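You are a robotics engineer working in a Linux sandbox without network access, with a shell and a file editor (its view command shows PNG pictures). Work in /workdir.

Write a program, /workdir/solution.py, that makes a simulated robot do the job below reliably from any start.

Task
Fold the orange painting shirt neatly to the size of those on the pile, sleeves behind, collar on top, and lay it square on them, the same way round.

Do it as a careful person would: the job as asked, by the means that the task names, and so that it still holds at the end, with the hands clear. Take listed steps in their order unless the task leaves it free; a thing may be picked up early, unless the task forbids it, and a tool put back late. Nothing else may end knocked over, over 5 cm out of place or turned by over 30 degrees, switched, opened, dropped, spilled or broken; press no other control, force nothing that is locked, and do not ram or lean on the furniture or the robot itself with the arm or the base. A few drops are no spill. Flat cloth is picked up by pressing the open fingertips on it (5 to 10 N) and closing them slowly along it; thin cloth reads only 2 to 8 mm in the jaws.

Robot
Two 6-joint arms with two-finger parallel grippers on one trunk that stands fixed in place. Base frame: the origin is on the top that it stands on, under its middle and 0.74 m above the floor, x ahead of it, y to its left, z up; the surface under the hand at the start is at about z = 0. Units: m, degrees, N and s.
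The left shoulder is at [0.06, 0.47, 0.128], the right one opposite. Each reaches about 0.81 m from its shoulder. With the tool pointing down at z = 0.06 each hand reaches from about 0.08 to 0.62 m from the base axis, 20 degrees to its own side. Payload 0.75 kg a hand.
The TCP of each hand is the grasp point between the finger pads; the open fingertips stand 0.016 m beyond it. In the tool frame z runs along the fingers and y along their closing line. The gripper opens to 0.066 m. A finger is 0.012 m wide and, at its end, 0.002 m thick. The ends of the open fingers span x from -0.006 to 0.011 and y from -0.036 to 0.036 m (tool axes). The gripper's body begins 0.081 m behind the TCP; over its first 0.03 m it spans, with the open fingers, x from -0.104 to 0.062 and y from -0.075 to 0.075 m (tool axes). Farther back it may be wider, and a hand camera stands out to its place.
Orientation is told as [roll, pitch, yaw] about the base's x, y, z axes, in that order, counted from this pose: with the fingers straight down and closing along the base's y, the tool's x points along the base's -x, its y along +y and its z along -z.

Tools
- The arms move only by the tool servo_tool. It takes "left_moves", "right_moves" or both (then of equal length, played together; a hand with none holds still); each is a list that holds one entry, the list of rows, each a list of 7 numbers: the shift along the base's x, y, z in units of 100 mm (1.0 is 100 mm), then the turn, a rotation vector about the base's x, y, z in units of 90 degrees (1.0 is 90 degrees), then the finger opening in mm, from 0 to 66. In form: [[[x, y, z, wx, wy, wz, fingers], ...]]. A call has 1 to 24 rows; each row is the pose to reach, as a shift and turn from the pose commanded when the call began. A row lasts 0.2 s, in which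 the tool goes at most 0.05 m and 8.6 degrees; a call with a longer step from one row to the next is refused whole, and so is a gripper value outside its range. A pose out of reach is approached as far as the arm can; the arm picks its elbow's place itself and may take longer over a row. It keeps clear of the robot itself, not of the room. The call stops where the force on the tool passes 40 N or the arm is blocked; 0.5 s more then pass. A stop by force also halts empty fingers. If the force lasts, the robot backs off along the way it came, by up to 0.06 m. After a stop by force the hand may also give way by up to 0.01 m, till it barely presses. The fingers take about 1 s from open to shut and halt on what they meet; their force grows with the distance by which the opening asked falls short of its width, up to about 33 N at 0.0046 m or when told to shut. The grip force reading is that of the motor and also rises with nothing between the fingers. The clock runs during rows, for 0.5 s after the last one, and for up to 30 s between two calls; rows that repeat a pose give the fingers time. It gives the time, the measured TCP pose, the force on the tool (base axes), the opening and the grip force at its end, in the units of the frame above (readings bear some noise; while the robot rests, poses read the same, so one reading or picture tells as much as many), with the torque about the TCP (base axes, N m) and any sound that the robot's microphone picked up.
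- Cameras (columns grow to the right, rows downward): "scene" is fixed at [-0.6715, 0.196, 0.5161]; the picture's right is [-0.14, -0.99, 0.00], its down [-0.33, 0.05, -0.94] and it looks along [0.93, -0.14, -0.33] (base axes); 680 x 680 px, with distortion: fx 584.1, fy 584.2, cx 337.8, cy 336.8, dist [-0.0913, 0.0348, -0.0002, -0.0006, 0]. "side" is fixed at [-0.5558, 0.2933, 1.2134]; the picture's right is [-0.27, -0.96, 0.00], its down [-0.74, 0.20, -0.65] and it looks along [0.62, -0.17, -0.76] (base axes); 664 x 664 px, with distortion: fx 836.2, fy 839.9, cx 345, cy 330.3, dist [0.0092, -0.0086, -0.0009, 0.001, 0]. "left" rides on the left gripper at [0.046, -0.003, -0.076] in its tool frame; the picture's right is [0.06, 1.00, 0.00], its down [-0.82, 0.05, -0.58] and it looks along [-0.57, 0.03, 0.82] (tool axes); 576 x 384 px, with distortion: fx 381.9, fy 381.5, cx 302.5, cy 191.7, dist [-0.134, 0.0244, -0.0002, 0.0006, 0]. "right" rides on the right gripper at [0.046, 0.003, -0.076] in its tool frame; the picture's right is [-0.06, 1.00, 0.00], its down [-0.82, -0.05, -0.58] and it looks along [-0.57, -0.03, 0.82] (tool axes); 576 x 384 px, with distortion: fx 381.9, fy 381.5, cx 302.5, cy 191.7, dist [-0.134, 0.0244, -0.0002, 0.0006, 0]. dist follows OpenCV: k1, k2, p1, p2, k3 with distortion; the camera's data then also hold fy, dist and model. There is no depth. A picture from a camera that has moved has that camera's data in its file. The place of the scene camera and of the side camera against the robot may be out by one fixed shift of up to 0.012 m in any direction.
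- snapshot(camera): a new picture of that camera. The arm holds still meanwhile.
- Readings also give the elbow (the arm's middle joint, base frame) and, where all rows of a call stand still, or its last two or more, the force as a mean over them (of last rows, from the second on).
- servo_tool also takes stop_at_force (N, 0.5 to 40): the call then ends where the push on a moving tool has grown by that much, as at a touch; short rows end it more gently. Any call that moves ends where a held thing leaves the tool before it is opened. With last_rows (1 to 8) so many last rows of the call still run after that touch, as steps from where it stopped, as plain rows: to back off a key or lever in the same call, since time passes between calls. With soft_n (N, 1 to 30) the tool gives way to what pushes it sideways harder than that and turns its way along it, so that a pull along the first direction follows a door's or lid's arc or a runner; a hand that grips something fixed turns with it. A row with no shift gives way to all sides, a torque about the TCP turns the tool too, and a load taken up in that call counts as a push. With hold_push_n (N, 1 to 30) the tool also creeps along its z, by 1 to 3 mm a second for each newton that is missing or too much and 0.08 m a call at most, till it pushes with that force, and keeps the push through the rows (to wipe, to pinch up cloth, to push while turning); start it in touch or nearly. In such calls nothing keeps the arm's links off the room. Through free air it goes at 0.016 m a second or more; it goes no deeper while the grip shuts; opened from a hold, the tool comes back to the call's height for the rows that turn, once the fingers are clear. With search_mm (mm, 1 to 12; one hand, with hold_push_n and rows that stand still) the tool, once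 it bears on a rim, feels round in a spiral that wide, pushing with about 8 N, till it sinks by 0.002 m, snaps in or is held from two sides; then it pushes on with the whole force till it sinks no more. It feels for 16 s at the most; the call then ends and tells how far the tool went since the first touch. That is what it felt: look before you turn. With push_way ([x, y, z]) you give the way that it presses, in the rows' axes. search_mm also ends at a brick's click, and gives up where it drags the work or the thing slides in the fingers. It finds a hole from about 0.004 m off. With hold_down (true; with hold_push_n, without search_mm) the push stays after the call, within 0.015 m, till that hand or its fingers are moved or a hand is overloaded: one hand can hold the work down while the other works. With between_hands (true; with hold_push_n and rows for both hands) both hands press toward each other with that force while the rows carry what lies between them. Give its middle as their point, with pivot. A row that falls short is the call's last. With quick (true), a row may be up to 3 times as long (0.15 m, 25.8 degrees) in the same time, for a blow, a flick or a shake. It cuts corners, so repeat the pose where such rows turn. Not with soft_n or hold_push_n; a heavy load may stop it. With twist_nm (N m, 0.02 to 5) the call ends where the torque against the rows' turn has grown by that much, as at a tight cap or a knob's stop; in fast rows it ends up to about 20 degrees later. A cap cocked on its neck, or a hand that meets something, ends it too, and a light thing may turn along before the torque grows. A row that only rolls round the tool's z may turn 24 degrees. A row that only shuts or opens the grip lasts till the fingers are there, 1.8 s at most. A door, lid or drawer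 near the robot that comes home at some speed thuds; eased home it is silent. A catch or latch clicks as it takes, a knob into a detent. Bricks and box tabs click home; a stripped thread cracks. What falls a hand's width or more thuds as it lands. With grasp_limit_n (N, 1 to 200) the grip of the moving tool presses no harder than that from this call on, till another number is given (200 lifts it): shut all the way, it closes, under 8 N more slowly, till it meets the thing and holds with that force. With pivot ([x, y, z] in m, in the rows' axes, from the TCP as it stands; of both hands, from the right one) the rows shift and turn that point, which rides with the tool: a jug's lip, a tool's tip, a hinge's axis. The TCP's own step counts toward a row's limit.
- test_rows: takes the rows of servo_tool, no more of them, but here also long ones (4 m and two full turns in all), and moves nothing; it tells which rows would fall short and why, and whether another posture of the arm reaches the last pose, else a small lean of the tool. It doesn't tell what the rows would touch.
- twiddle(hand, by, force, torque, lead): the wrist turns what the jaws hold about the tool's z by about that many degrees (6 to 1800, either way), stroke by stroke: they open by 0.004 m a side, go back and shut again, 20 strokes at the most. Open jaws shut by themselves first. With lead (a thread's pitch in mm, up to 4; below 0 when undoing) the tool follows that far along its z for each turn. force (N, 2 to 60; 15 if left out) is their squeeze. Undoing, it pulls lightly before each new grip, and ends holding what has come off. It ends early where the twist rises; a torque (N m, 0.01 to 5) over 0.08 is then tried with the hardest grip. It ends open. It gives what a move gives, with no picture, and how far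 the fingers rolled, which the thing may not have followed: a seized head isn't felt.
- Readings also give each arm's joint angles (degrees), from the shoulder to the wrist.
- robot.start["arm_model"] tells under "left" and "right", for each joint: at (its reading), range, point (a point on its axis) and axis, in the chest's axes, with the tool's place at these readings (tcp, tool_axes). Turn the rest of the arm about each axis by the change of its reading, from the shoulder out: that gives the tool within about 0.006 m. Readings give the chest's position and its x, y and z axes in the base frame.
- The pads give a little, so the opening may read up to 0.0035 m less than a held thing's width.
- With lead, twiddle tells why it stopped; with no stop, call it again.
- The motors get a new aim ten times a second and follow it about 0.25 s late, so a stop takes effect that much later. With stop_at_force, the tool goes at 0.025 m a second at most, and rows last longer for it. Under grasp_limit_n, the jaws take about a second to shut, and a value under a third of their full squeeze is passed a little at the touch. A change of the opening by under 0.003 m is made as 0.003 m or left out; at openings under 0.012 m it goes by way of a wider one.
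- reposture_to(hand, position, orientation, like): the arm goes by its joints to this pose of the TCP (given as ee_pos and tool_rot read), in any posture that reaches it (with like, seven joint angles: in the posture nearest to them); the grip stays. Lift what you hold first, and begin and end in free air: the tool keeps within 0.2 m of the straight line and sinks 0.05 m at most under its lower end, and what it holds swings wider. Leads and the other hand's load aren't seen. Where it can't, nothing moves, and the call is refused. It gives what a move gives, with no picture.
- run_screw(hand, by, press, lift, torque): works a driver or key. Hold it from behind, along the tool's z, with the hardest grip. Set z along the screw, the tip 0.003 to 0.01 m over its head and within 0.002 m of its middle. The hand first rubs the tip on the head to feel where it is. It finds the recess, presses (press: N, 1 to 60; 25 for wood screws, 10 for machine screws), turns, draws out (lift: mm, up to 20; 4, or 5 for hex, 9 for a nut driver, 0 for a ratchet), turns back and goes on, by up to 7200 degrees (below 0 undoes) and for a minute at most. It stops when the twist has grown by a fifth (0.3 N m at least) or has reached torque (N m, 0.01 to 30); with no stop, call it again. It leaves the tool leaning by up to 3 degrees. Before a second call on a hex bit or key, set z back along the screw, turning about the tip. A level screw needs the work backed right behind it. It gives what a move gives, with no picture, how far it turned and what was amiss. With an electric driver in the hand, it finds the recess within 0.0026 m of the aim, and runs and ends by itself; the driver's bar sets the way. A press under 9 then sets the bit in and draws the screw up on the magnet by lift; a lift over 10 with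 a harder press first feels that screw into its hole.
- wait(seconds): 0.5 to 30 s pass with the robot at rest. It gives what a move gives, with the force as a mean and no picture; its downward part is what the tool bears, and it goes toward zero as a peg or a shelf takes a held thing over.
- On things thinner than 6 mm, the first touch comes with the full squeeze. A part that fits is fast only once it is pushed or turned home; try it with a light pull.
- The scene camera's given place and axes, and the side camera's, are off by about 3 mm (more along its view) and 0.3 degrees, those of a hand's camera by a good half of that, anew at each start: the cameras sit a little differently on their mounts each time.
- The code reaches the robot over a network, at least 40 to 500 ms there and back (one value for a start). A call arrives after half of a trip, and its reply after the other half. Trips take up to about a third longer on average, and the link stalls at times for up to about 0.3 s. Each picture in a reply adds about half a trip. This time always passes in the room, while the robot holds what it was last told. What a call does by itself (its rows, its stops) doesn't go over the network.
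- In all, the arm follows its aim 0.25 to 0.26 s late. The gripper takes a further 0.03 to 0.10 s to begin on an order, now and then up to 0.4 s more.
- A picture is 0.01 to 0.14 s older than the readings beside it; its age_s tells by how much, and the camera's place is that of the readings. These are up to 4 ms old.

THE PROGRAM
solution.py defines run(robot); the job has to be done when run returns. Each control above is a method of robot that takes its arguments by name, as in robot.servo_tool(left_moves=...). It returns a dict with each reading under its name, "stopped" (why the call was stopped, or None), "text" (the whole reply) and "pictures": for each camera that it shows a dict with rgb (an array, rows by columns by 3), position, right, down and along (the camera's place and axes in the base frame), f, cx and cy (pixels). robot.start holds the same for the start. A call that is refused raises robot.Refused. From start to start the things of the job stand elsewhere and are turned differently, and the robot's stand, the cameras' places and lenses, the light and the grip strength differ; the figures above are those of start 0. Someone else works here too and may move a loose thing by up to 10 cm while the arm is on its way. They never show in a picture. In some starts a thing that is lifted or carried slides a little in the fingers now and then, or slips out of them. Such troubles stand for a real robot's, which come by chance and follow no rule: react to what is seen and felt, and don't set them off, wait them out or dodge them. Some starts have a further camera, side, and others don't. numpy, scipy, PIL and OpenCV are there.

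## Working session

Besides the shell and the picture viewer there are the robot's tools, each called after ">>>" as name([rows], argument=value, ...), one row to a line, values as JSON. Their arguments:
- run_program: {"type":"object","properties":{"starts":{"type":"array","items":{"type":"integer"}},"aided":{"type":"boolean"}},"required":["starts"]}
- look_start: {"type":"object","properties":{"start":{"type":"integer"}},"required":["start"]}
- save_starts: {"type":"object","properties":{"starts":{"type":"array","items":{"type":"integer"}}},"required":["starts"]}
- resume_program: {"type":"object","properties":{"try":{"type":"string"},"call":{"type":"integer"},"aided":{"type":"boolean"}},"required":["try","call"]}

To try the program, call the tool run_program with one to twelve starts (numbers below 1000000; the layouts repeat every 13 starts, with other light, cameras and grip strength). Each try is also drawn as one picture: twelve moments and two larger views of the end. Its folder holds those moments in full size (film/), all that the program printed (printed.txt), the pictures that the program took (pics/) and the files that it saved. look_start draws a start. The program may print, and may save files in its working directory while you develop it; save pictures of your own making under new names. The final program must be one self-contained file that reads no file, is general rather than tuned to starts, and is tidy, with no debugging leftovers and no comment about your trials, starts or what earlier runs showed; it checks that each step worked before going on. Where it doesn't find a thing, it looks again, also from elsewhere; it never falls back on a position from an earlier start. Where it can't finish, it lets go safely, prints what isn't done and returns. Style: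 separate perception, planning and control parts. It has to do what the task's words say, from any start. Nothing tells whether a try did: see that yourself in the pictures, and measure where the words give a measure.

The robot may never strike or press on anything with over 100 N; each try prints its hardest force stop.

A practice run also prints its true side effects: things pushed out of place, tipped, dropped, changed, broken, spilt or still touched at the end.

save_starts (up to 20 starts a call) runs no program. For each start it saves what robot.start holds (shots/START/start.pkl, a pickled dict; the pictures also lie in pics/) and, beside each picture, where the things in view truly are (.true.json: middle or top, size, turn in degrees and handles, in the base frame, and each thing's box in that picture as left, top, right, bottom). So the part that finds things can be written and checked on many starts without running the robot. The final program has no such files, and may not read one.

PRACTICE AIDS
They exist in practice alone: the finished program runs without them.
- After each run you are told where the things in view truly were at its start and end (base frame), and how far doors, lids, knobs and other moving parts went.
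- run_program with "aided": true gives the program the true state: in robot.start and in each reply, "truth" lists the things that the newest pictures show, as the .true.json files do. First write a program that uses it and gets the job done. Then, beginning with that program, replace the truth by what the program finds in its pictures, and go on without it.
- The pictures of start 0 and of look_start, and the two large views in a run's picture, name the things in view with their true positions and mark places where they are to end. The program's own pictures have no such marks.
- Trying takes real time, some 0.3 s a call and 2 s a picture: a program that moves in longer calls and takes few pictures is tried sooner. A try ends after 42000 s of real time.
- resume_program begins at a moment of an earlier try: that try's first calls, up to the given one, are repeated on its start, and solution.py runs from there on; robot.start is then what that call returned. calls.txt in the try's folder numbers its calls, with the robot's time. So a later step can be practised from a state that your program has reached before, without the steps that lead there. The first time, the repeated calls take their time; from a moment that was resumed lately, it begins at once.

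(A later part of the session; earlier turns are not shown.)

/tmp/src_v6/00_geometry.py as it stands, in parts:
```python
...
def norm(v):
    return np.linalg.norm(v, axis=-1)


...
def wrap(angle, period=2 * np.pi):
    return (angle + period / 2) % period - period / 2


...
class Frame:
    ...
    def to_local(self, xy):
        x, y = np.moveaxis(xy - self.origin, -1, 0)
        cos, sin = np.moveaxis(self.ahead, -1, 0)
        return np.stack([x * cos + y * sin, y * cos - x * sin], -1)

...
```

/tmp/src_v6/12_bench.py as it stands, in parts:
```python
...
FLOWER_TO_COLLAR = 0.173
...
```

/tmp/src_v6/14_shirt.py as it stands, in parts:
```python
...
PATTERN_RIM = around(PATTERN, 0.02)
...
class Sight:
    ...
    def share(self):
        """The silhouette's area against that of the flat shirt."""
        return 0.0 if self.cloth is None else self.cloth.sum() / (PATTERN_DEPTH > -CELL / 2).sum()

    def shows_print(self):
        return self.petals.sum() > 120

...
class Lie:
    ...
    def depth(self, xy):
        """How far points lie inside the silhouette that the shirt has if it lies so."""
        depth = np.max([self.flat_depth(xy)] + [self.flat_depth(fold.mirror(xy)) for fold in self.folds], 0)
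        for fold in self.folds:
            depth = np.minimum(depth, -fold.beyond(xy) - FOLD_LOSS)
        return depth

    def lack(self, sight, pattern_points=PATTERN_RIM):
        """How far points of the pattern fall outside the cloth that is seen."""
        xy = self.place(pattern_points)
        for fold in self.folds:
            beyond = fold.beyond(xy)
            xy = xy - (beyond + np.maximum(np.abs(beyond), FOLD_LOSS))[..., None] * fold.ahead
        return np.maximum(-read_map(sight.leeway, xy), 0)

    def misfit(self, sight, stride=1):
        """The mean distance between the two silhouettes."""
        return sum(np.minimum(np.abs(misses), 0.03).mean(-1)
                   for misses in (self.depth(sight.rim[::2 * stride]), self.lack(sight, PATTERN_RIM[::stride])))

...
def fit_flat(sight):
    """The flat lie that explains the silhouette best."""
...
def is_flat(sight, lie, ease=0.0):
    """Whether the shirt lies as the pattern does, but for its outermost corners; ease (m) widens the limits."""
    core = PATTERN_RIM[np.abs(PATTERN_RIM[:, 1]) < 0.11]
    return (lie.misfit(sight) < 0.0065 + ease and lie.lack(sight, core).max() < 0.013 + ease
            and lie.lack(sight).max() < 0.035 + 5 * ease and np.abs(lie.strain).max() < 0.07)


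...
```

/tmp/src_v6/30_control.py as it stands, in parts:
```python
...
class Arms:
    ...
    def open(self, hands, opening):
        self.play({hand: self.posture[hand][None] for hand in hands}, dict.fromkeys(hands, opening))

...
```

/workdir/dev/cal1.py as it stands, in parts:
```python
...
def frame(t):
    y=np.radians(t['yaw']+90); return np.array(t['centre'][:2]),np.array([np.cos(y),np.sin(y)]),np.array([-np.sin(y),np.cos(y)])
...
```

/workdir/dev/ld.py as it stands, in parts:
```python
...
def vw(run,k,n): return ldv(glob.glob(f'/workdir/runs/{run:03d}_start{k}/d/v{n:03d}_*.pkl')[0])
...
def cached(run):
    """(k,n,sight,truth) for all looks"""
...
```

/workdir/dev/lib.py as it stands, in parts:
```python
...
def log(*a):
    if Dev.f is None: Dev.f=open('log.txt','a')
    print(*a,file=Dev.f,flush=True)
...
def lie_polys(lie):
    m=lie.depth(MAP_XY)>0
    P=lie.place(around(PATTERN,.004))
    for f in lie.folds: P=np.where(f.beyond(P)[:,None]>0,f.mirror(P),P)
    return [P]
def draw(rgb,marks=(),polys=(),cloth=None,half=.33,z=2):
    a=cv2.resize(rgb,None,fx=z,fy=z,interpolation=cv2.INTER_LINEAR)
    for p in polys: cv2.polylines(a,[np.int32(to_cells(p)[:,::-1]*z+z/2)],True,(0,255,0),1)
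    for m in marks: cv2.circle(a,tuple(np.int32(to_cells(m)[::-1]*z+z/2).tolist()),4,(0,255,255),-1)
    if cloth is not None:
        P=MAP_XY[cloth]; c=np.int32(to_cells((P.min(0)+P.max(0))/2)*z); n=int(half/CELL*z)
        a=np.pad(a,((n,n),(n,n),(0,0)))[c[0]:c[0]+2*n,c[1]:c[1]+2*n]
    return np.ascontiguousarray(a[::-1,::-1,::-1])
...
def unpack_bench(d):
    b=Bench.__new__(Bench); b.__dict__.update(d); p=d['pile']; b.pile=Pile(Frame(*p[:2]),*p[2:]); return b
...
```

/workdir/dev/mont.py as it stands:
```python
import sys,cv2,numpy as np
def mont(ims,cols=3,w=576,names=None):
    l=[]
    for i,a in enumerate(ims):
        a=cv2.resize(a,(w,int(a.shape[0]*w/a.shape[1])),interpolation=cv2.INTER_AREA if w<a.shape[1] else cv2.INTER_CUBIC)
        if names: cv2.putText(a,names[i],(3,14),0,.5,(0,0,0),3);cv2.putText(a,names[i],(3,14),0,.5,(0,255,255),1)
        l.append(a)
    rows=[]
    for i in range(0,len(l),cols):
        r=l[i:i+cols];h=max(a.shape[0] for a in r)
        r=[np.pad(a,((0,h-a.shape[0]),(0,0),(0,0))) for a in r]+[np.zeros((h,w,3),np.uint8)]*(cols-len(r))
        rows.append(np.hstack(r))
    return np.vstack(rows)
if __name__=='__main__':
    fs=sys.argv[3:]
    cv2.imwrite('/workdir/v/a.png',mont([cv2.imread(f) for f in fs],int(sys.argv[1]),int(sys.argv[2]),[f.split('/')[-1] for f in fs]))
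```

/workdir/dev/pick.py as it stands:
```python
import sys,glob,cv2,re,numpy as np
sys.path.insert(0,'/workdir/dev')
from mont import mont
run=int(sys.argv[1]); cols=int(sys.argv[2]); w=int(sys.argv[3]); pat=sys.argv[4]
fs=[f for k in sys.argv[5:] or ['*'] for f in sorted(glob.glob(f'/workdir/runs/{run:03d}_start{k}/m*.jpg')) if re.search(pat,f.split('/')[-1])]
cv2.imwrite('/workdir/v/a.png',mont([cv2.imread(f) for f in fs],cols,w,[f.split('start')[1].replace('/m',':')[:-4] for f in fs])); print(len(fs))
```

```bash
cd /workdir && for k in 39 42 45 46 48 49 50; do echo "== $k"; grep -A60 "^STRIP" runs/020_start$k/log.txt | grep "^STRIP\|^TOWED\|^MOVE [thrc]\|^PACKET\|^TOP" | cut -c1-260 | head -12; grep BENCH runs/020_start$k/log.txt | cut -c1-170; done
```

```text
== 39
STRIP [ 0.281 -0.015] 100.1 L 0.432 W 0.184 bulge 0.006 tips [ 0.436  0.042  0.427 -0.058] widths [0.16  0.186 0.184]
MOVE towing 1.1 17 from [[0.327, 0.003, 0.0], [0.216, -0.012, 0.0]] to [[0.37, -0.237, 0.062], [0.259, -0.253, 0.062]] (7,)
TOWED [ 0.331 -0.211] 103.4 L 0.376 W 0.186 bulge 0.051 tips [ 0.38   0.044  0.371 -0.056] widths [0.022 0.165 0.186]
MOVE half_fold 1.91 26 from [[0.199, 0.13, 0.0], [0.31, 0.147, 0.0]] to [[0.239, -0.04, 0.02], [0.346, -0.006, 0.02]] (7,)
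PACKET True True [0.288 0.174] -89.6 L 0.236 W 0.193 bulge 0.002 tips [ 0.2339  0.0558  0.2387 -0.0481] widths [0.195 0.195 0.175] flower [ 0.0665 -0.0039] ang 2.6 skew -0.004 stray 0.001 gap 0.007 [ 0.1788  0.0514  0.1632 -0.0425]
MOVE carrying 2.18 29 from [[0.364, 0.033, 0.004], [0.215, 0.032, 0.004]] to [[0.255, -0.093, 0.064], [0.276, -0.241, 0.064]] (7,)
TOP overhang 0.008 shift [-0.0028  0.0009] turn 3.8 gaps 0.016
BENCH -0.049 0.644 (np.float64(-0.249), np.float64(0.644)) left [ 0.2373 -0.1577] 6.691328377818626 0.03600592538747386 0.04899999999999992 0.192 {'left': array([ 1.1, -0
== 42
STRIP [ 0.213 -0.102] 88.1 L 0.431 W 0.169 bulge 0.004 tips [ 0.433  0.042  0.429 -0.056] widths [0.153 0.17  0.171]
MOVE towing 1.49 14 from [[0.27, -0.091, 0.0], [0.165, -0.084, 0.0]] to [[0.264, -0.268, 0.062], [0.159, -0.261, 0.062]] (7,)
TOWED [ 0.221 -0.249] 91.1 L 0.398 W 0.173 bulge 0.006 tips [ 0.4    0.044  0.396 -0.054] widths [0.055 0.173 0.173]
MOVE half_fold 2.89 25 from [[0.163, 0.132, 0.0], [0.275, 0.13, 0.0]] to [[0.168, -0.14, 0.02], [0.28, -0.134, 0.02]] (7,)
TOWED [ 0.217 -0.251] 90.2 L 0.401 W 0.173 bulge 0.005 tips [ 0.399  0.04   0.403 -0.054] widths [0.058 0.173 0.173]
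MOVE half_fold 2.81 25 from [[0.167, 0.13, 0.0], [0.279, 0.135, 0.0]] to [[0.168, -0.135, 0.02], [0.28, -0.138, 0.02]] (10,)
TOWED [ 0.214 -0.255] 89.7 L 0.408 W 0.175 bulge 0.004 tips [ 0.405  0.038  0.411 -0.052] widths [0.053 0.173 0.173]
MOVE half_fold 2.85 25 from [[0.167, 0.133, 0.0], [0.279, 0.138, 0.0]] to [[0.166, -0.133, 0.02], [0.278, -0.14, 0.02]] (13,)
STRIP [ 0.204 -0.101] 86.0 L 0.430 W 0.169 bulge 0.003 tips [ 0.43   0.046  0.43  -0.05 ] widths [0.149 0.17  0.167]
BENCH -0.04700000000000001 0.648 (np.float64(-0.24700000000000003), np.float64(0.648)) left [ 0.2903 -0.2964] 27.873934588892528 0.03614817367830795 0.04299999999999991 0
== 45
STRIP [0.2 0.1] -87.9 L 0.436 W 0.175 bulge 0.003 tips [ 0.437  0.046  0.435 -0.054] widths [0.164 0.177 0.175]
MOVE towing 1.2 16 from [[0.145, 0.084, 0.0], [0.261, 0.088, 0.0]] to [[0.138, 0.266, 0.061], [0.254, 0.27, 0.061]] (7,)
TOWED [0.193 0.147] -88.8 L 0.288 W 0.175 bulge 0.005 tips [ 0.288  0.052  0.288 -0.05 ] widths [0.181 0.171 0.175]
MOVE half_fold 2.44 26 from [[0.256, -0.122, 0.0], [0.144, -0.124, 0.0]] to [[0.251, 0.102, 0.02], [0.139, 0.1, 0.02]] (7,)
PACKET True True [ 0.189 -0.101] 89.0 L 0.227 W 0.181 bulge 0.004 tips [ 0.221  0.044  0.233 -0.05 ] widths [0.177 0.183 0.165] flower [ 0.0596 -0.0014] ang -0.2 skew -0.004 stray 0.009 gap 0.034 [ 0.1792  0.06    0.1908 -0.0318]
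MOVE carrying 1.19 29 from [[0.123, 0.051, 0.004], [0.26, 0.049, 0.004]] to [[0.194, 0.19, 0.063], [0.187, 0.327, 0.063]] (7,)
TOP overhang 0.011 shift [ 0.0048 -0.0099] turn -5.3 gaps 0.027
MOVE carrying 5.63 32 from [[0.182, 0.203, 0.043], [0.188, 0.34, 0.043]] to [[0.123, 0.051, 0.024], [0.26, 0.049, 0.024]] (7,)
BENCH -0.242 0.45299999999999996 (np.float64(-0.242), np.float64(0.703)) right [0.2281 0.2597] -176.96707683265058 0.03491055968719149 0.04749999999999992 0.192 {'left': 
== 46
STRIP [ 0.25  -0.074] 95.1 L 0.440 W 0.180 bulge 0.004 tips [ 0.442  0.046  0.437 -0.052] widths [0.164 0.184 0.18 ]
MOVE towing 0.98 16 from [[0.305, -0.055, 0.0], [0.189, -0.063, 0.0]] to [[0.323, -0.254, 0.061], [0.207, -0.262, 0.061]] (7,)
TOWED [ 0.266 -0.302] 93.9 L 0.449 W 0.183 bulge 0.003 tips [ 0.451  0.05   0.446 -0.048] widths [0.019 0.182 0.18 ]
MOVE half_fold 2.97 26 from [[0.18, 0.126, 0.0], [0.292, 0.129, 0.0]] to [[0.193, -0.073, 0.02], [0.305, -0.06, 0.02]] (7,)
PACKET False False [0.208 0.123] -79.8 L 0.209 W 0.180 bulge 0.004 tips [ 0.21   0.062  0.208 -0.028] widths [0.182 0.18  0.174] flower [ 0.0341 -0.0103] ang 4.4 skew 0.036 stray 0.010 gap 0.047 [ 0.1862  0.0135  0.1869 -0.0445]
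BENCH -0.097 0.596 (np.float64(-0.29700000000000004), np.float64(0.596)) left [ 0.1897 -0.2338] 10.816711247562658 0.03538511306006341 0.05099999999999992 0.188 {'left': 
== 48
STRIP [ 0.234 -0.114] 90.9 L 0.437 W 0.181 bulge 0.003 tips [ 0.442  0.05   0.432 -0.044] widths [0.187 0.179 0.175]
MOVE towing 1.03 15 from [[0.303, -0.102, 0.0], [0.163, -0.097, 0.0]] to [[0.305, -0.269, 0.061], [0.166, -0.264, 0.061]] (7,)
TOWED [ 0.24  -0.198] 91.4 L 0.336 W 0.179 bulge 0.016 tips [ 0.34   0.05   0.332 -0.046] widths [0.18  0.177 0.175]
MOVE half_fold 3.15 26 from [[0.175, 0.122, 0.0], [0.287, 0.117, 0.0]] to [[0.181, -0.124, 0.02], [0.292, -0.113, 0.02]] (7,)
PACKET True False [0.252 0.075] -99.1 L 0.226 W 0.198 bulge 0.006 tips [ 0.222  0.068  0.23  -0.02 ] widths [0.185 0.199 0.207] flower [ 0.0564 -0.0022] ang 9.5 skew 0.052 stray 0.007 gap 0.026 [ 0.1854  0.0394  0.1768 -0.0339]
MOVE refolding 3.19 23 from [[0.299, -0.139, 0.0], [0.187, -0.129, 0.0]] to [[0.248, -0.148, 0.02], [0.142, -0.113, 0.02]] (7,)
PACKET True False [0.255 0.077] -99.9 L 0.231 W 0.200 bulge 0.004 tips [ 0.2193  0.0877  0.2425 -0.0137] widths [0.185 0.202 0.195] flower [ 0.0652 -0.0008] ang 12.9 skew 0.078 stray 0.000 gap 0.017 [ 0.1844  0.0402  0.1739 -0.0337]
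BENCH -0.055 0.638 (np.float64(-0.255), np.float64(0.638)) left [ 0.2678 -0.2953] -17.900603575590143 0.03544721359442558 0.05099999999999992 0.184 {'left': array([-0. , 
== 49
STRIP [ 0.234 -0.053] 92.9 L 0.434 W 0.175 bulge 0.003 tips [ 0.433  0.058  0.434 -0.042] widths [0.166 0.175 0.167]
MOVE towing 1.11 16 from [[0.293, -0.032, 0.0], [0.175, -0.042, 0.0]] to [[0.304, -0.255, 0.063], [0.186, -0.265, 0.063]] (7,)
TOWED [ 0.242 -0.185] 96.7 L 0.324 W 0.174 bulge 0.054 tips [ 0.324  0.06   0.323 -0.042] widths [0.03  0.173 0.168]
MOVE half_fold 1.57 26 from [[0.142, 0.111, 0.0], [0.254, 0.123, 0.0]] to [[0.164, -0.072, 0.02], [0.275, -0.058, 0.02]] (7,)
TOWED [ 0.24 -0.18] 95.8 L 0.315 W 0.174 bulge 0.058 tips [ 0.313  0.062  0.316 -0.04 ] widths [0.031 0.174 0.168]
MOVE half_fold 1.3 27 from [[0.143, 0.107, 0.0], [0.255, 0.121, 0.0]] to [[0.161, -0.068, 0.02], [0.273, -0.06, 0.02]] (10,)
PACKET True False [0.217 0.129] -81.1 L 0.218 W 0.183 bulge 0.006 tips [ 0.217  0.02   0.219 -0.07 ] widths [0.184 0.183 0.176] flower [ 0.046  -0.0134] ang -1.4 skew -0.032 stray 0.004 gap 0.038 [ 0.1775  0.0411  0.1751 -0.0132]
MOVE refolding 3.22 22 from [[0.278, -0.063, 0.0], [0.168, -0.082, 0.0]] to [[0.307, -0.06, 0.02], [0.201, -0.095, 0.02]] (7,)
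BENCH -0.051000000000000004 0.644 (np.float64(-0.251), np.float64(0.644)) left [ 0.2091 -0.253 ] 29.592974519704768 0.03719695441201748 0.044999999999999915 0.188 {'left'
== 50
STRIP [0.227 0.058] -94.3 L 0.438 W 0.177 bulge 0.003 tips [ 0.439  0.054  0.437 -0.046] widths [0.16  0.18  0.177]
MOVE towing 1.69 17 from [[0.167, 0.043, 0.0], [0.279, 0.037, 0.0]] to [[0.184, 0.262, 0.061], [0.295, 0.256, 0.061]] (7,)
TOWED [0.234 0.169] -94.6 L 0.310 W 0.176 bulge 0.109 tips [ 0.31   0.054  0.31  -0.046] widths [0.035 0.174 0.177]
MOVE half_fold 2.71 26 from [[0.271, -0.127, 0.0], [0.159, -0.118, 0.0]] to [[0.284, 0.036, 0.02], [0.172, 0.045, 0.02]] (7,)
PACKET True True [ 0.204 -0.158] 83.1 L 0.214 W 0.179 bulge 0.009 tips [ 0.217  0.028  0.211 -0.022] widths [0.181 0.182 0.182] flower [0.0399 0.0019] ang -0.1 skew 0.014 stray 0.007 gap 0.042 [ 0.1638 -0.0062  0.1763 -0.0429]
MOVE carrying 2.96 27 from [[0.156, 0.003, 0.004], [0.29, -0.013, 0.004]] to [[0.095, 0.153, 0.063], [0.124, 0.285, 0.063]] (7,)
TOP overhang 0.022 shift [ 0.006  -0.0136] turn 5.0 gaps 0.025
MOVE carrying 6.14 32 from [[0.097, 0.163, 0.043], [0.115, 0.296, 0.043]] to [[0.156, 0.003, 0.024], [0.29, -0.013, 0.024]] (7,)
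BENCH -0.242 0.446 (np.float64(-0.242), np.float64(0.696)) right [0.1555 0.2089] 167.37220142516907 0.03458955101563592 0.04899999999999992 0.182 {'left': array([ 0.1,  0
```

```bash
cd /workdir/dev && cat > t1.py <<'E'
from ld import *
v=vw(20,45,201); 
for t in v.truth: print(t)
E
./py t1.py; ./py pick.py 20 6 330 'packet|BAD\d|piled|ob'
```

```text
{'name': 'orange painting shirt', 'centre': [0.237, 0.265, 0.058], 'corners': [[0.327, 0.176, 0.06], [0.316, 0.356, 0.052], [0.122, 0.336, 0.058], [0.111, 0.213, 0.048]], 'top_z': 0.09, 'own_corners': [[0.16, 0.206, 0.05], [0.142, 0.298, 0.05], [0.256, 0.239, 0.05], [0.3, 0.258, 0.053]], 'lies_open': 0.26, 'neck': [0.119, 0.264, 0.043]}
{'name': 'folded orange shirt', 'centre': [0.219, 0.263, 0.031], 'size': [0.189, 0.229, 0.021], 'yaw': 93.0, 'tilt': 0, 'foot_top_z': [0.021, 0.042]}
17
```

View /workdir/v/a.png

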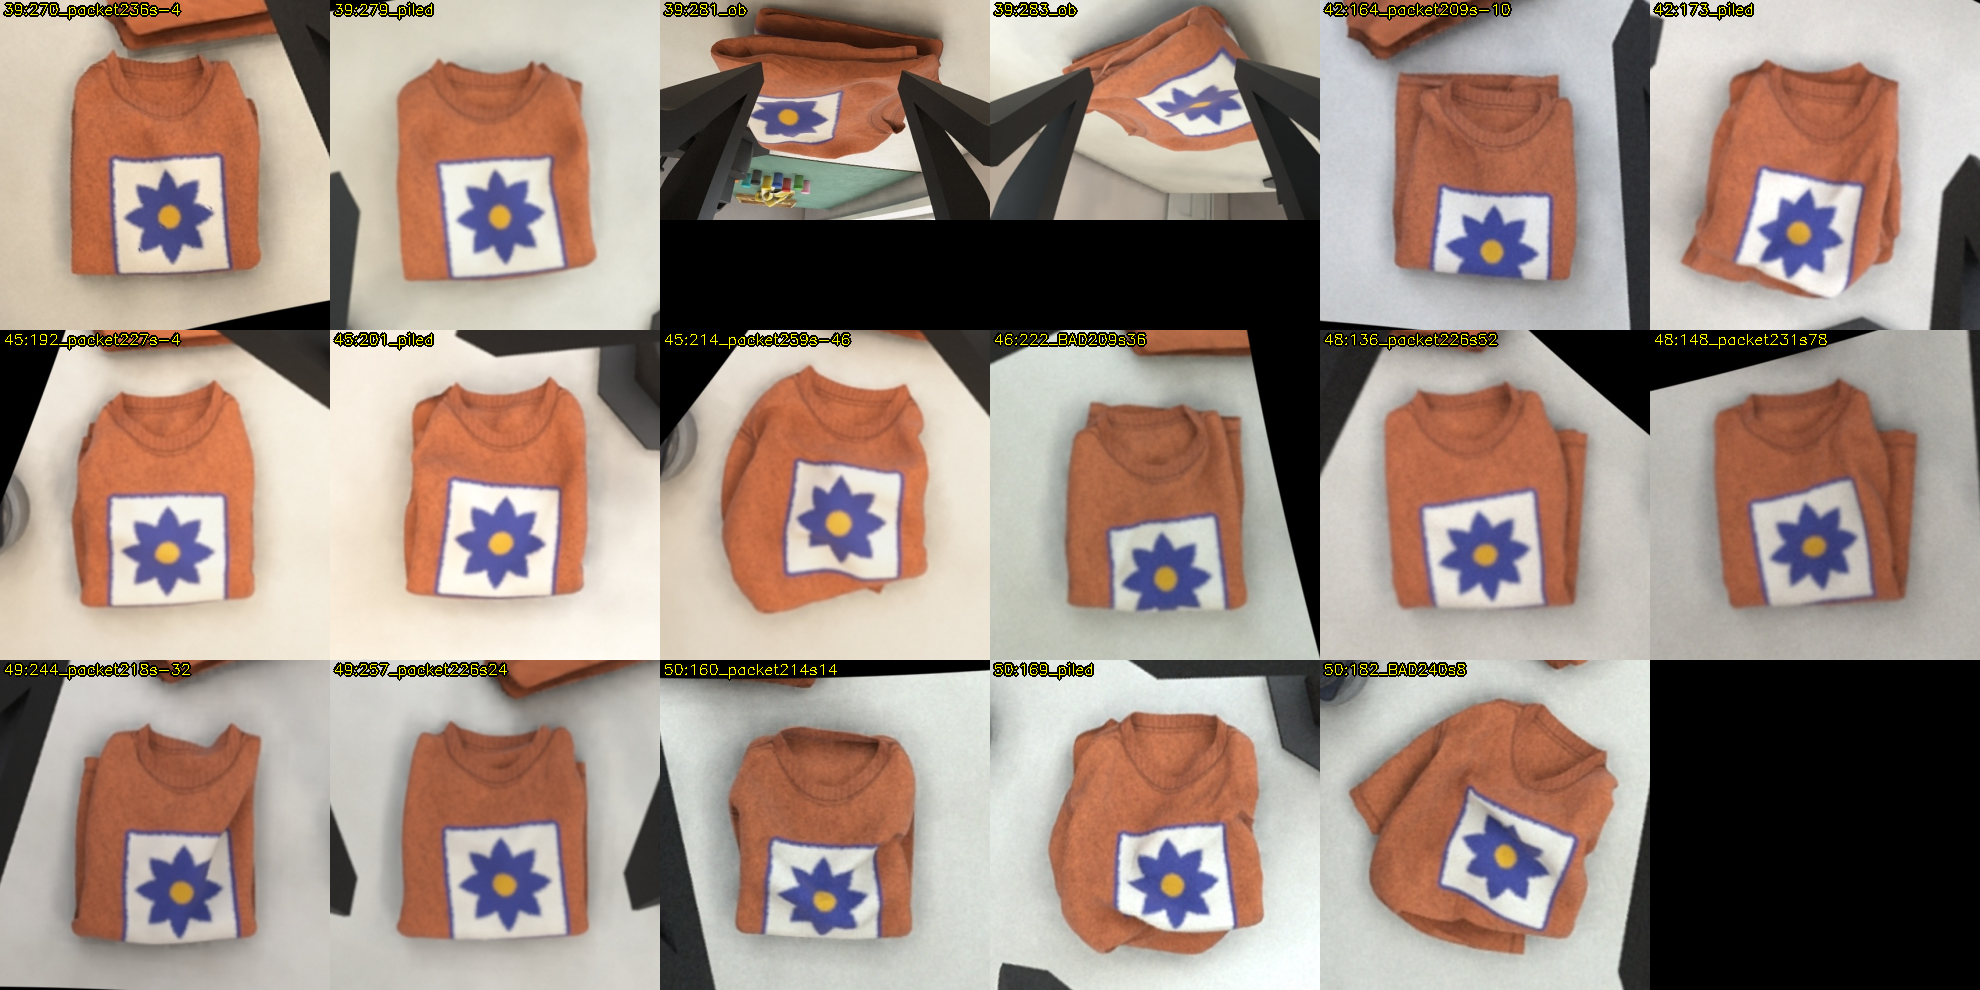

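```bash
cd /workdir/dev
cat > t2.py <<'E'
from ld import *
import re
for run in (17,20):
  for f in sorted(glob.glob(f'/workdir/runs/{run:03d}_start*/log.txt')):
    k=int(re.search(r'start(\d+)',f)[1]); ls=sorted(glob.glob(f[:-7]+'d/look*.pkl'))
    if not ls: continue
    nos,h,b=pickle.load(open(ls[min(1,len(ls)-1)],'rb')); p=unpack_bench(b).pile
    T=[t for n in range(nos[0]-4,nos[0]+1) for g in glob.glob(f[:-7]+f'd/v{n:03d}_*') for t in pickle.load(open(g,'rb'))['truth'] or [] if 'folded' in t['name']]
    if not T: print(run,k,'-'); continue
    t=max(T,key=lambda t:t['centre'][2])
    print(run,k,'truth centre in my frame',p.frame.to_local(np.array(t['centre'][:2])).round(3),'mine',round((FLOWER_TO_COLLAR-p.tail)/2,3),'dyaw',np.degrees(wrap(np.radians(t['yaw']+90)-p.frame.angle)).round(1),t['size'],t['foot_top_z'],round(p.height,3),round(p.width,3),round(np.degrees(p.frame.angle)))
E
./py t2.py; cd ..; for k in 39 42 45 46 48 49 50; do grep -B1 "^PACKET\|^TOP\|^STRIP" runs/020_start$k/log.txt | grep view | sed 's/.*\] \([0-9.]* [0-9.]*\) C.*/\1/' | tr '\n' '|'; echo; done; grep -A8 "^MOVE carr" runs/020_start{42,50,39,45}/log.txt | grep -v "n=2 \|q tip" | cut -c15-200
```

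```text
17 26 truth centre in my frame [ 0.066 -0.004] mine 0.063 dyaw -0.6 [0.189, 0.229, 0.021] [0.021, 0.042] 0.037 0.182 8
17 27 truth centre in my frame [ 0.071 -0.001] mine 0.063 dyaw -1.3 [0.189, 0.229, 0.021] [0.021, 0.042] 0.036 0.184 -9
17 28 truth centre in my frame [0.067 0.001] mine 0.062 dyaw -1.4 [0.189, 0.229, 0.021] [0.021, 0.042] 0.037 0.185 168
17 29 truth centre in my frame [ 0.063 -0.003] mine 0.064 dyaw -1.5 [0.189, 0.229, 0.021] [0.021, 0.042] 0.035 0.184 27
17 30 truth centre in my frame [0.067 0.001] mine 0.061 dyaw -0.9 [0.189, 0.229, 0.021] [0.021, 0.042] 0.037 0.18 -27
17 31 truth centre in my frame [0.069 0.001] mine 0.063 dyaw -1.6 [0.189, 0.229, 0.021] [0.021, 0.042] 0.036 0.188 -144
17 32 truth centre in my frame [ 0.07  -0.005] mine 0.063 dyaw 0.0 [0.189, 0.229, 0.021] [0.021, 0.042] 0.036 0.184 -177
17 33 truth centre in my frame [ 0.064 -0.002] mine 0.062 dyaw -0.5 [0.189, 0.229, 0.021] [0.021, 0.042] 0.035 0.188 10
17 35 truth centre in my frame [0.071 0.002] mine 0.062 dyaw -0.4 [0.189, 0.229, 0.021] [0.021, 0.042] 0.035 0.184 -18
17 36 truth centre in my frame [ 0.065 -0.002] mine 0.063 dyaw -0.7 [0.189, 0.229, 0.021] [0.021, 0.042] 0.037 0.188 29
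17 37 truth centre in my frame [ 0.064 -0.006] mine 0.062 dyaw -0.6 [0.189, 0.229, 0.021] [0.021, 0.042] 0.037 0.183 168
17 38 truth centre in my frame [ 0.067 -0.002] mine 0.063 dyaw -1.1 [0.189, 0.229, 0.021] [0.021, 0.042] 0.034 0.18 -150
20 39 truth centre in my frame [ 0.065 -0.002] mine 0.062 dyaw -0.3 [0.189, 0.229, 0.021] [0.021, 0.042] 0.036 0.192 7
20 40 truth centre in my frame [ 0.072 -0.003] mine 0.062 dyaw -1.7 [0.189, 0.229, 0.021] [0.021, 0.042] 0.036 0.182 -8
20 41 truth centre in my frame [ 0.065 -0.001] mine 0.062 dyaw -1.4 [0.189, 0.229, 0.021] [0.021, 0.042] 0.037 0.176 168
20 42 truth centre in my frame [0.063 0.002] mine 0.065 dyaw -1.4 [0.189, 0.229, 0.021] [0.021, 0.042] 0.036 0.184 27
20 43 truth centre in my frame [ 0.068 -0.001] mine 0.062 dyaw -1.0 [0.189, 0.229, 0.021] [0.021, 0.042] 0.036 0.176 -27
20 44 truth centre in my frame [0.066 0.   ] mine 0.064 dyaw -0.9 [0.189, 0.229, 0.021] [0.021, 0.042] 0.036 0.185 -145
20 45 truth centre in my frame [ 0.07  -0.004] mine 0.063 dyaw -0.3 [0.189, 0.229, 0.021] [0.021, 0.042] 0.035 0.192 -177
20 46 truth centre in my frame [ 0.062 -0.002] mine 0.061 dyaw -0.7 [0.189, 0.229, 0.021] [0.021, 0.042] 0.035 0.188 11
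20 48 truth centre in my frame [0.072 0.003] mine 0.061 dyaw -0.1 [0.189, 0.229, 0.021] [0.021, 0.042] 0.035 0.184 -18
20 49 truth centre in my frame [ 0.067 -0.003] mine 0.064 dyaw -0.8 [0.189, 0.229, 0.021] [0.021, 0.042] 0.037 0.188 29
20 50 truth centre in my frame [ 0.064 -0.001] mine 0.062 dyaw -0.4 [0.189, 0.229, 0.021] [0.021, 0.042] 0.035 0.182 167
20 51 truth centre in my frame [ 0.066 -0.003] mine 0.063 dyaw -0.9 [0.189, 0.229, 0.021] [0.021, 0.042] 0.034 0.18 -150
0.52 0.035|0.3 0.04|0.29 0.087|
0.49 0.03|0.27 0.043|0.29 0.095|0.49 0.031|
0.5 0.034|0.26 0.044|0.26 0.09|0.3 0.061|
0.52 0.03|0.26 0.051|
0.52 0.032|0.29 0.045|0.29 0.049|
0.49 0.043|0.27 0.043|0.27 0.043|
0.5 0.035|0.26 0.052|0.32 0.091|0.35 0.064|
42/log.txt:MOVE carrying 2.85 29 from [[0.297, -0.099, 0.004], [0.158, -0.102, 0.004]] to [[0.299, -0.218, 0.064], [0.363, -0.342, 0.064]] (7,)
42/log.txt-#169 t=387.2 PINCH l [ 0.2874 -0.1089  0.0065] aim [ 0.2968 -0.0993  0.008 ] F [-1.1, -1.5, 10.7] w 8.9 21.8 
42/log.txt-#169 t=387.2 PINCH r [ 0.1652 -0.0993  0.0052] aim [ 0.1579 -0.1021  0.008 ] F [2.3, -1.7, 9.7] w 7.4 15.0 
42/log.txt-#170 t=391.7 r=5326 l n=19 tip [ 0.195 -0.224  0.231] err [-9.6 -1.6  0.2] q [78 39 44  4 43 74] F [-0.3, -6.1, 0.3] w 7.8 19.3  
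42/log.txt-#170 t=391.7 r=5326 r n=19 tip [ 0.191 -0.363  0.231] err [-1.9  5.2 -2.5] q [ 23 -37 120  13  97  26] F [0.8, 7.1, 1.2] w 5.2 21.5  

50/log.txt:MOVE carrying 2.96 27 from [[0.156, 0.003, 0.004], [0.29, -0.013, 0.004]] to [[0.095, 0.153, 0.063], [0.124, 0.285, 0.063]] (7,)
50/log.txt-#165 t=402.4 PINCH r [0.1615 0.0026 0.0043] aim [0.1557 0.0032 0.008 ] F [0.4, 0.0, 9.2] w 4.6 27.0 
50/log.txt-#165 t=402.4 PINCH l [ 0.283  -0.0189  0.0053] aim [ 0.2897 -0.0131  0.008 ] F [-2.2, 0.3, 8.7] w 7.8 20.8 
50/log.txt-#166 t=406.6 r=5648 r n=17 tip [0.237 0.087 0.234] err [ 4.  -0.  -6.3] q [ 76  32  42  -8  82 -75] F [2.3, 11.0, 3.4] w 4.0 26.9  
50/log.txt-#166 t=406.6 r=5648 l n=17 tip [0.301 0.204 0.235] err [-2.2 -4.7 -0.2] q [ 43 -11  99   8  77  15] F [2.0, -4.2, 0.9] w 7.0 18.3  

50/log.txt:MOVE carrying 6.14 32 from [[0.097, 0.163, 0.043], [0.115, 0.296, 0.043]] to [[0.156, 0.003, 0.024], [0.29, -0.013, 0.024]] (7,)
50/log.txt-#173 t=422.7 r=5865 r n=4 tip [0.097 0.163 0.047] err [0.8 0.5 2.6] q [ 81  57  32  18  79 -87] F [0.0, 0.2, 4.5] w 50.3 0.6  
50/log.txt-#173 t=422.7 r=5865 l n=4 tip [0.115 0.296 0.047] err [ 0.3  1.1 -1.1] q [ 42 -11 143  27  70  17] F [0.5, 0.3, 2.0] w 49.9 0.2  
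50/log.txt-#174 t=426.6 PINCH r [0.097  0.1659 0.0446] aim [0.0969 0.1627 0.0466] F [0.8, 2.9, 12.3] w 4.3 27.4 
50/log.txt-#174 t=426.6 PINCH l [0.1115 0.2924 0.0441] aim [0.1151 0.2964 0.0466] F [-1.6, -4.1, 10.5] w 9.2 25.8 
50/log.txt-#175 t=431.9 r=6276 r n=22 tip [ 0.126 -0.141  0.196] err [ 4.4  1.3 -7.3] q [ 84 -19 115  -9  62  -7] F [1.5, 3.5, 0.3] w 4.3 27.2  
50/log.txt-#175 t=431.9 r=6276 l n=22 tip [ 0.259 -0.138  0.196] err [-6.4  1.4  2.4] q [ 68  39  40  13  70 -22] F [-3.8, 6.3, -3.3] w 7.9 22.7  

39/log.txt:MOVE carrying 2.18 29 from [[0.364, 0.033, 0.004], [0.215, 0.032, 0.004]] to [[0.255, -0.093, 0.064], [0.276, -0.241, 0.064]] (7,)
39/log.txt-#275 t=624.8 PINCH l [0.3553 0.0276 0.009 ] aim [0.3639 0.0333 0.008 ] F [-3.2, 1.0, 7.8] w 7.2 26.8 
39/log.txt-#275 t=624.8 PINCH r [0.2246 0.0312 0.0061] aim [0.2149 0.0323 0.008 ] F [1.9, 1.0, 7.6] w 6.8 10.7 
39/log.txt-#276 t=629.2 r=9046 l n=19 tip [ 0.159 -0.072  0.224] err [-6.1 -2.6 -7.5] q [76 34 39 10 94 64] F [1.5, -12.3, 4.5] w 6.9 25.8  
39/log.txt-#276 t=629.2 r=9046 r n=19 tip [ 0.128 -0.215  0.224] err [ 0.   1.7 -1.8] q [ 80 -26 114  -5  81 -87] F [0.5, 6.0, 1.3] w 4.4 32.8  

45/log.txt:MOVE carrying 1.19 29 from [[0.123, 0.051, 0.004], [0.26, 0.049, 0.004]] to [[0.194, 0.19, 0.063], [0.187, 0.327, 0.063]] (7,)
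45/log.txt-#197 t=457.9 PINCH r [0.1366 0.0515 0.0071] aim [0.123  0.0509 0.008 ] F [3.7, 1.1, 8.8] w 8.5 21.2 
45/log.txt-#197 t=457.9 PINCH l [0.2507 0.0473 0.0065] aim [0.26   0.0485 0.008 ] F [-3.2, -0.3, 11.1] w 7.5 15.6 
45/log.txt-#198 t=462.5 r=6340 r n=19 tip [0.306 0.158 0.232] err [-0.3  1.4  7.2] q [ 70  36  45  -7  53 -89] F [1.3, 4.6, -0.4] w 7.0 17.8  
45/log.txt-#198 t=462.5 r=6340 l n=19 tip [0.345 0.287 0.232] err [-5.9 -8.   3. ] q [25 -2 89 12 96  9] F [2.0, -6.1, 1.8] w 6.1 12.0  

45/log.txt:MOVE carrying 5.63 32 from [[0.182, 0.203, 0.043], [0.188, 0.34, 0.043]] to [[0.123, 0.051, 0.024], [0.26, 0.049, 0.024]] (7,)
45/log.txt-#206 t=482.2 PINCH r [0.1883 0.2062 0.0491] aim [0.1824 0.2031 0.0469] F [-0.5, -3.6, 5.4] w 3.2 20.9 
45/log.txt-#206 t=482.2 PINCH l [0.1824 0.3347 0.0468] aim [0.1877 0.34   0.0469] F [0.1, -6.9, 8.4] w 5.5 21.1 
45/log.txt-#207 t=487.3 r=6881 r n=22 tip [ 0.124 -0.048  0.193] err [  9.    1.2 -12.5] q [ 88  13  77 -12  90 -23] F [2.8, 5.7, 1.1] w 3.1 20.8  
45/log.txt-#207 t=487.3 r=6881 l n=22 tip [0.252 0.002 0.193] err [-8.4  1.4  6.5] q [ 61  16  76  18  71 -19] F [-3.1, 3.6, -2.1] w 4.6 21.5  
```

```bash
cd /workdir/dev && cat > t3.py <<'E'
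from ld import *
ims=[];lab=[]
for run in (17,20):
  for k,n,s,t in cached(run):
    if s.cloth is None or s.share()<.8 or s.shows_print(): continue
    lie=fit_flat(s); m=lie.misfit(s)
    if m>.017: continue
    body=PATTERN_RIM[np.abs(PATTERN_RIM[:,1])<.16]; core=PATTERN_RIM[np.abs(PATTERN_RIM[:,1])<.11]
    ex=np.maximum(-lie.depth(s.rim),0); l=lie.lack(s,body)
    C=np.array(t['own_corners']) if t else np.zeros((2,3))
    txt=f'{k}:{n} m{m*1e3:.0f} b{l.mean()*1e3:.1f}/{l.max()*1e3:.0f} c{lie.lack(s,core).max()*1e3:.0f}'
    print(txt,f'ex {ex.mean()*1e3:.1f}/{ex.max()*1e3:.0f}',lie.strain.round(3),is_flat(s,lie),round(1e3*norm(C[0,:2]-C[1,:2])),round(s.share(),2))
    ims.append((l.mean(),draw(s.rgb,(),lie_polys(lie),s.cloth,.28),txt))
ims.sort(key=lambda x:x[0])
cv2.imwrite('/workdir/v/a.png',mont([i[1] for i in ims],8,250,[i[2] for i in ims]))
E
./py t3.py
```

```text
27:119 m8 b4.0/24 c24 ex 0.9/8 [-0.034 -0.001  0.009] False 255 0.93
27:133 m5 b2.1/20 c11 ex 0.8/6 [-0.023 -0.002  0.03 ] True 266 0.96
27:247 m9 b3.3/32 c32 ex 0.6/5 [-0.027 -0.005  0.052] False 273 0.92
27:263 m4 b2.0/28 c4 ex 0.7/5 [-0.016  0.001  0.037] True 272 0.97
29:105 m3 b0.9/11 c6 ex 0.5/5 [-0.014 -0.     0.   ] True 286 0.98
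30:107 m3 b0.6/10 c3 ex 0.8/5 [-0.019  0.009  0.022] True 284 0.98
31:250 m10 b1.2/11 c6 ex 1.2/18 [-0.026 -0.016 -0.029] False 269 0.9
31:262 m10 b1.6/13 c9 ex 0.9/11 [-0.034 -0.014 -0.002] False 265 0.89
33:115 m4 b0.7/6 c3 ex 1.1/8 [-0.029 -0.     0.023] True 299 0.96
33:214 m5 b1.6/9 c9 ex 1.2/8 [-0.02   0.009 -0.009] True 302 0.98
35:187 m4 b1.3/10 c5 ex 0.7/4 [-0.015 -0.003  0.029] True 280 0.97
36:161 m15 b7.9/50 c50 ex 1.0/10 [-0.024  0.     0.061] False 270 0.91
36:175 m3 b0.9/18 c2 ex 1.1/7 [-0.005  0.016  0.009] True 276 1.01
38:87 m4 b1.2/8 c8 ex 0.9/8 [-0.028 -0.     0.011] True 296 0.94
38:119 m3 b0.7/10 c3 ex 1.0/9 [-0.023  0.008  0.013] True 301 0.96
39:225 m5 b1.9/15 c4 ex 0.8/6 [-0.015 -0.008  0.043] True 259 0.96
40:256 m12 b5.8/37 c17 ex 0.8/18 [-0.027 -0.035  0.047] False 231 0.88
40:270 m11 b6.6/46 c14 ex 1.2/14 [-0.02  -0.019  0.062] False 226 0.91
40:284 m13 b7.7/43 c13 ex 1.0/16 [-0.026 -0.019  0.04 ] False 221 0.88
40:312 m8 b3.5/29 c11 ex 1.3/17 [-0.028 -0.026  0.06 ] False 228 0.91
40:326 m8 b4.2/31 c9 ex 1.0/12 [-0.021 -0.018  0.058] False 231 0.93
41:103 m3 b1.1/17 c5 ex 0.7/5 [-0.021  0.002  0.033] True 278 0.97
42:91 m15 b13.8/79 c62 ex 0.7/8 [-0.026 -0.009  0.03 ] False 267 0.86
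42:105 m5 b2.2/12 c7 ex 0.9/9 [-0.016 -0.019  0.043] True 282 0.95
42:250 m3 b1.2/20 c3 ex 0.5/5 [-0.027 -0.004 -0.001] True 262 0.95
43:113 m7 b2.4/26 c7 ex 0.4/6 [-0.035 -0.019  0.037] False 247 0.91
44:173 m10 b2.0/23 c6 ex 0.6/5 [-0.036 -0.009  0.016] False 223 0.89
44:185 m13 b2.5/23 c3 ex 0.5/5 [-0.049 -0.015 -0.006] False 218 0.85
44:197 m8 b1.4/14 c5 ex 0.8/6 [-0.028 -0.008  0.016] False 257 0.91
44:223 m10 b1.8/25 c6 ex 0.6/4 [-0.04  -0.004  0.009] False 212 0.88
44:237 m11 b1.0/9 c6 ex 0.9/6 [-0.034 -0.001 -0.019] False 268 0.9
44:251 m10 b1.5/23 c5 ex 0.8/9 [-0.03  -0.004  0.003] False 259 0.89
45:91 m13 b7.6/37 c37 ex 1.3/11 [-0.035  0.004  0.032] False 246 0.91
45:105 m6 b2.0/16 c16 ex 1.8/17 [-0.012  0.004  0.033] False 279 0.98
45:119 m5 b1.9/24 c4 ex 1.7/12 [-0.008  0.006  0.027] True 252 0.99
45:149 m6 b2.4/25 c7 ex 1.7/12 [-0.014  0.003  0.034] True 234 0.98
46:109 m10 b5.3/38 c26 ex 1.4/14 [-0.024 -0.018  0.091] False 236 0.92
46:123 m11 b6.1/43 c27 ex 1.6/13 [-0.018 -0.019  0.094] False 231 0.93
46:137 m9 b5.2/39 c24 ex 1.0/9 [-0.017 -0.02   0.086] False 233 0.93
46:165 m10 b5.8/37 c18 ex 0.9/10 [-0.019 -0.019  0.067] False 222 0.92
46:179 m3 b1.2/18 c3 ex 0.9/7 [-0.012 -0.009  0.033] True 257 0.97
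48:91 m3 b0.7/5 c5 ex 1.1/9 [-0.017  0.003  0.042] True 306 0.98
49:177 m16 b12.4/47 c47 ex 0.7/6 [-0.021 -0.013  0.023] False 246 0.87
49:191 m4 b0.8/6 c6 ex 0.6/8 [-0.026 -0.017  0.037] True 280 0.94
49:341 m15 b10.4/52 c52 ex 0.6/4 [-0.03  -0.007  0.042] False 278 0.88
49:355 m3 b0.5/6 c4 ex 1.0/6 [-0.005  0.004  0.019] True 299 1.0
50:101 m15 b9.7/44 c44 ex 0.5/6 [-0.032 -0.019  0.03 ] False 242 0.87
50:115 m2 b0.5/5 c5 ex 0.9/8 [-0.011  0.006  0.009] True 296 0.99
```

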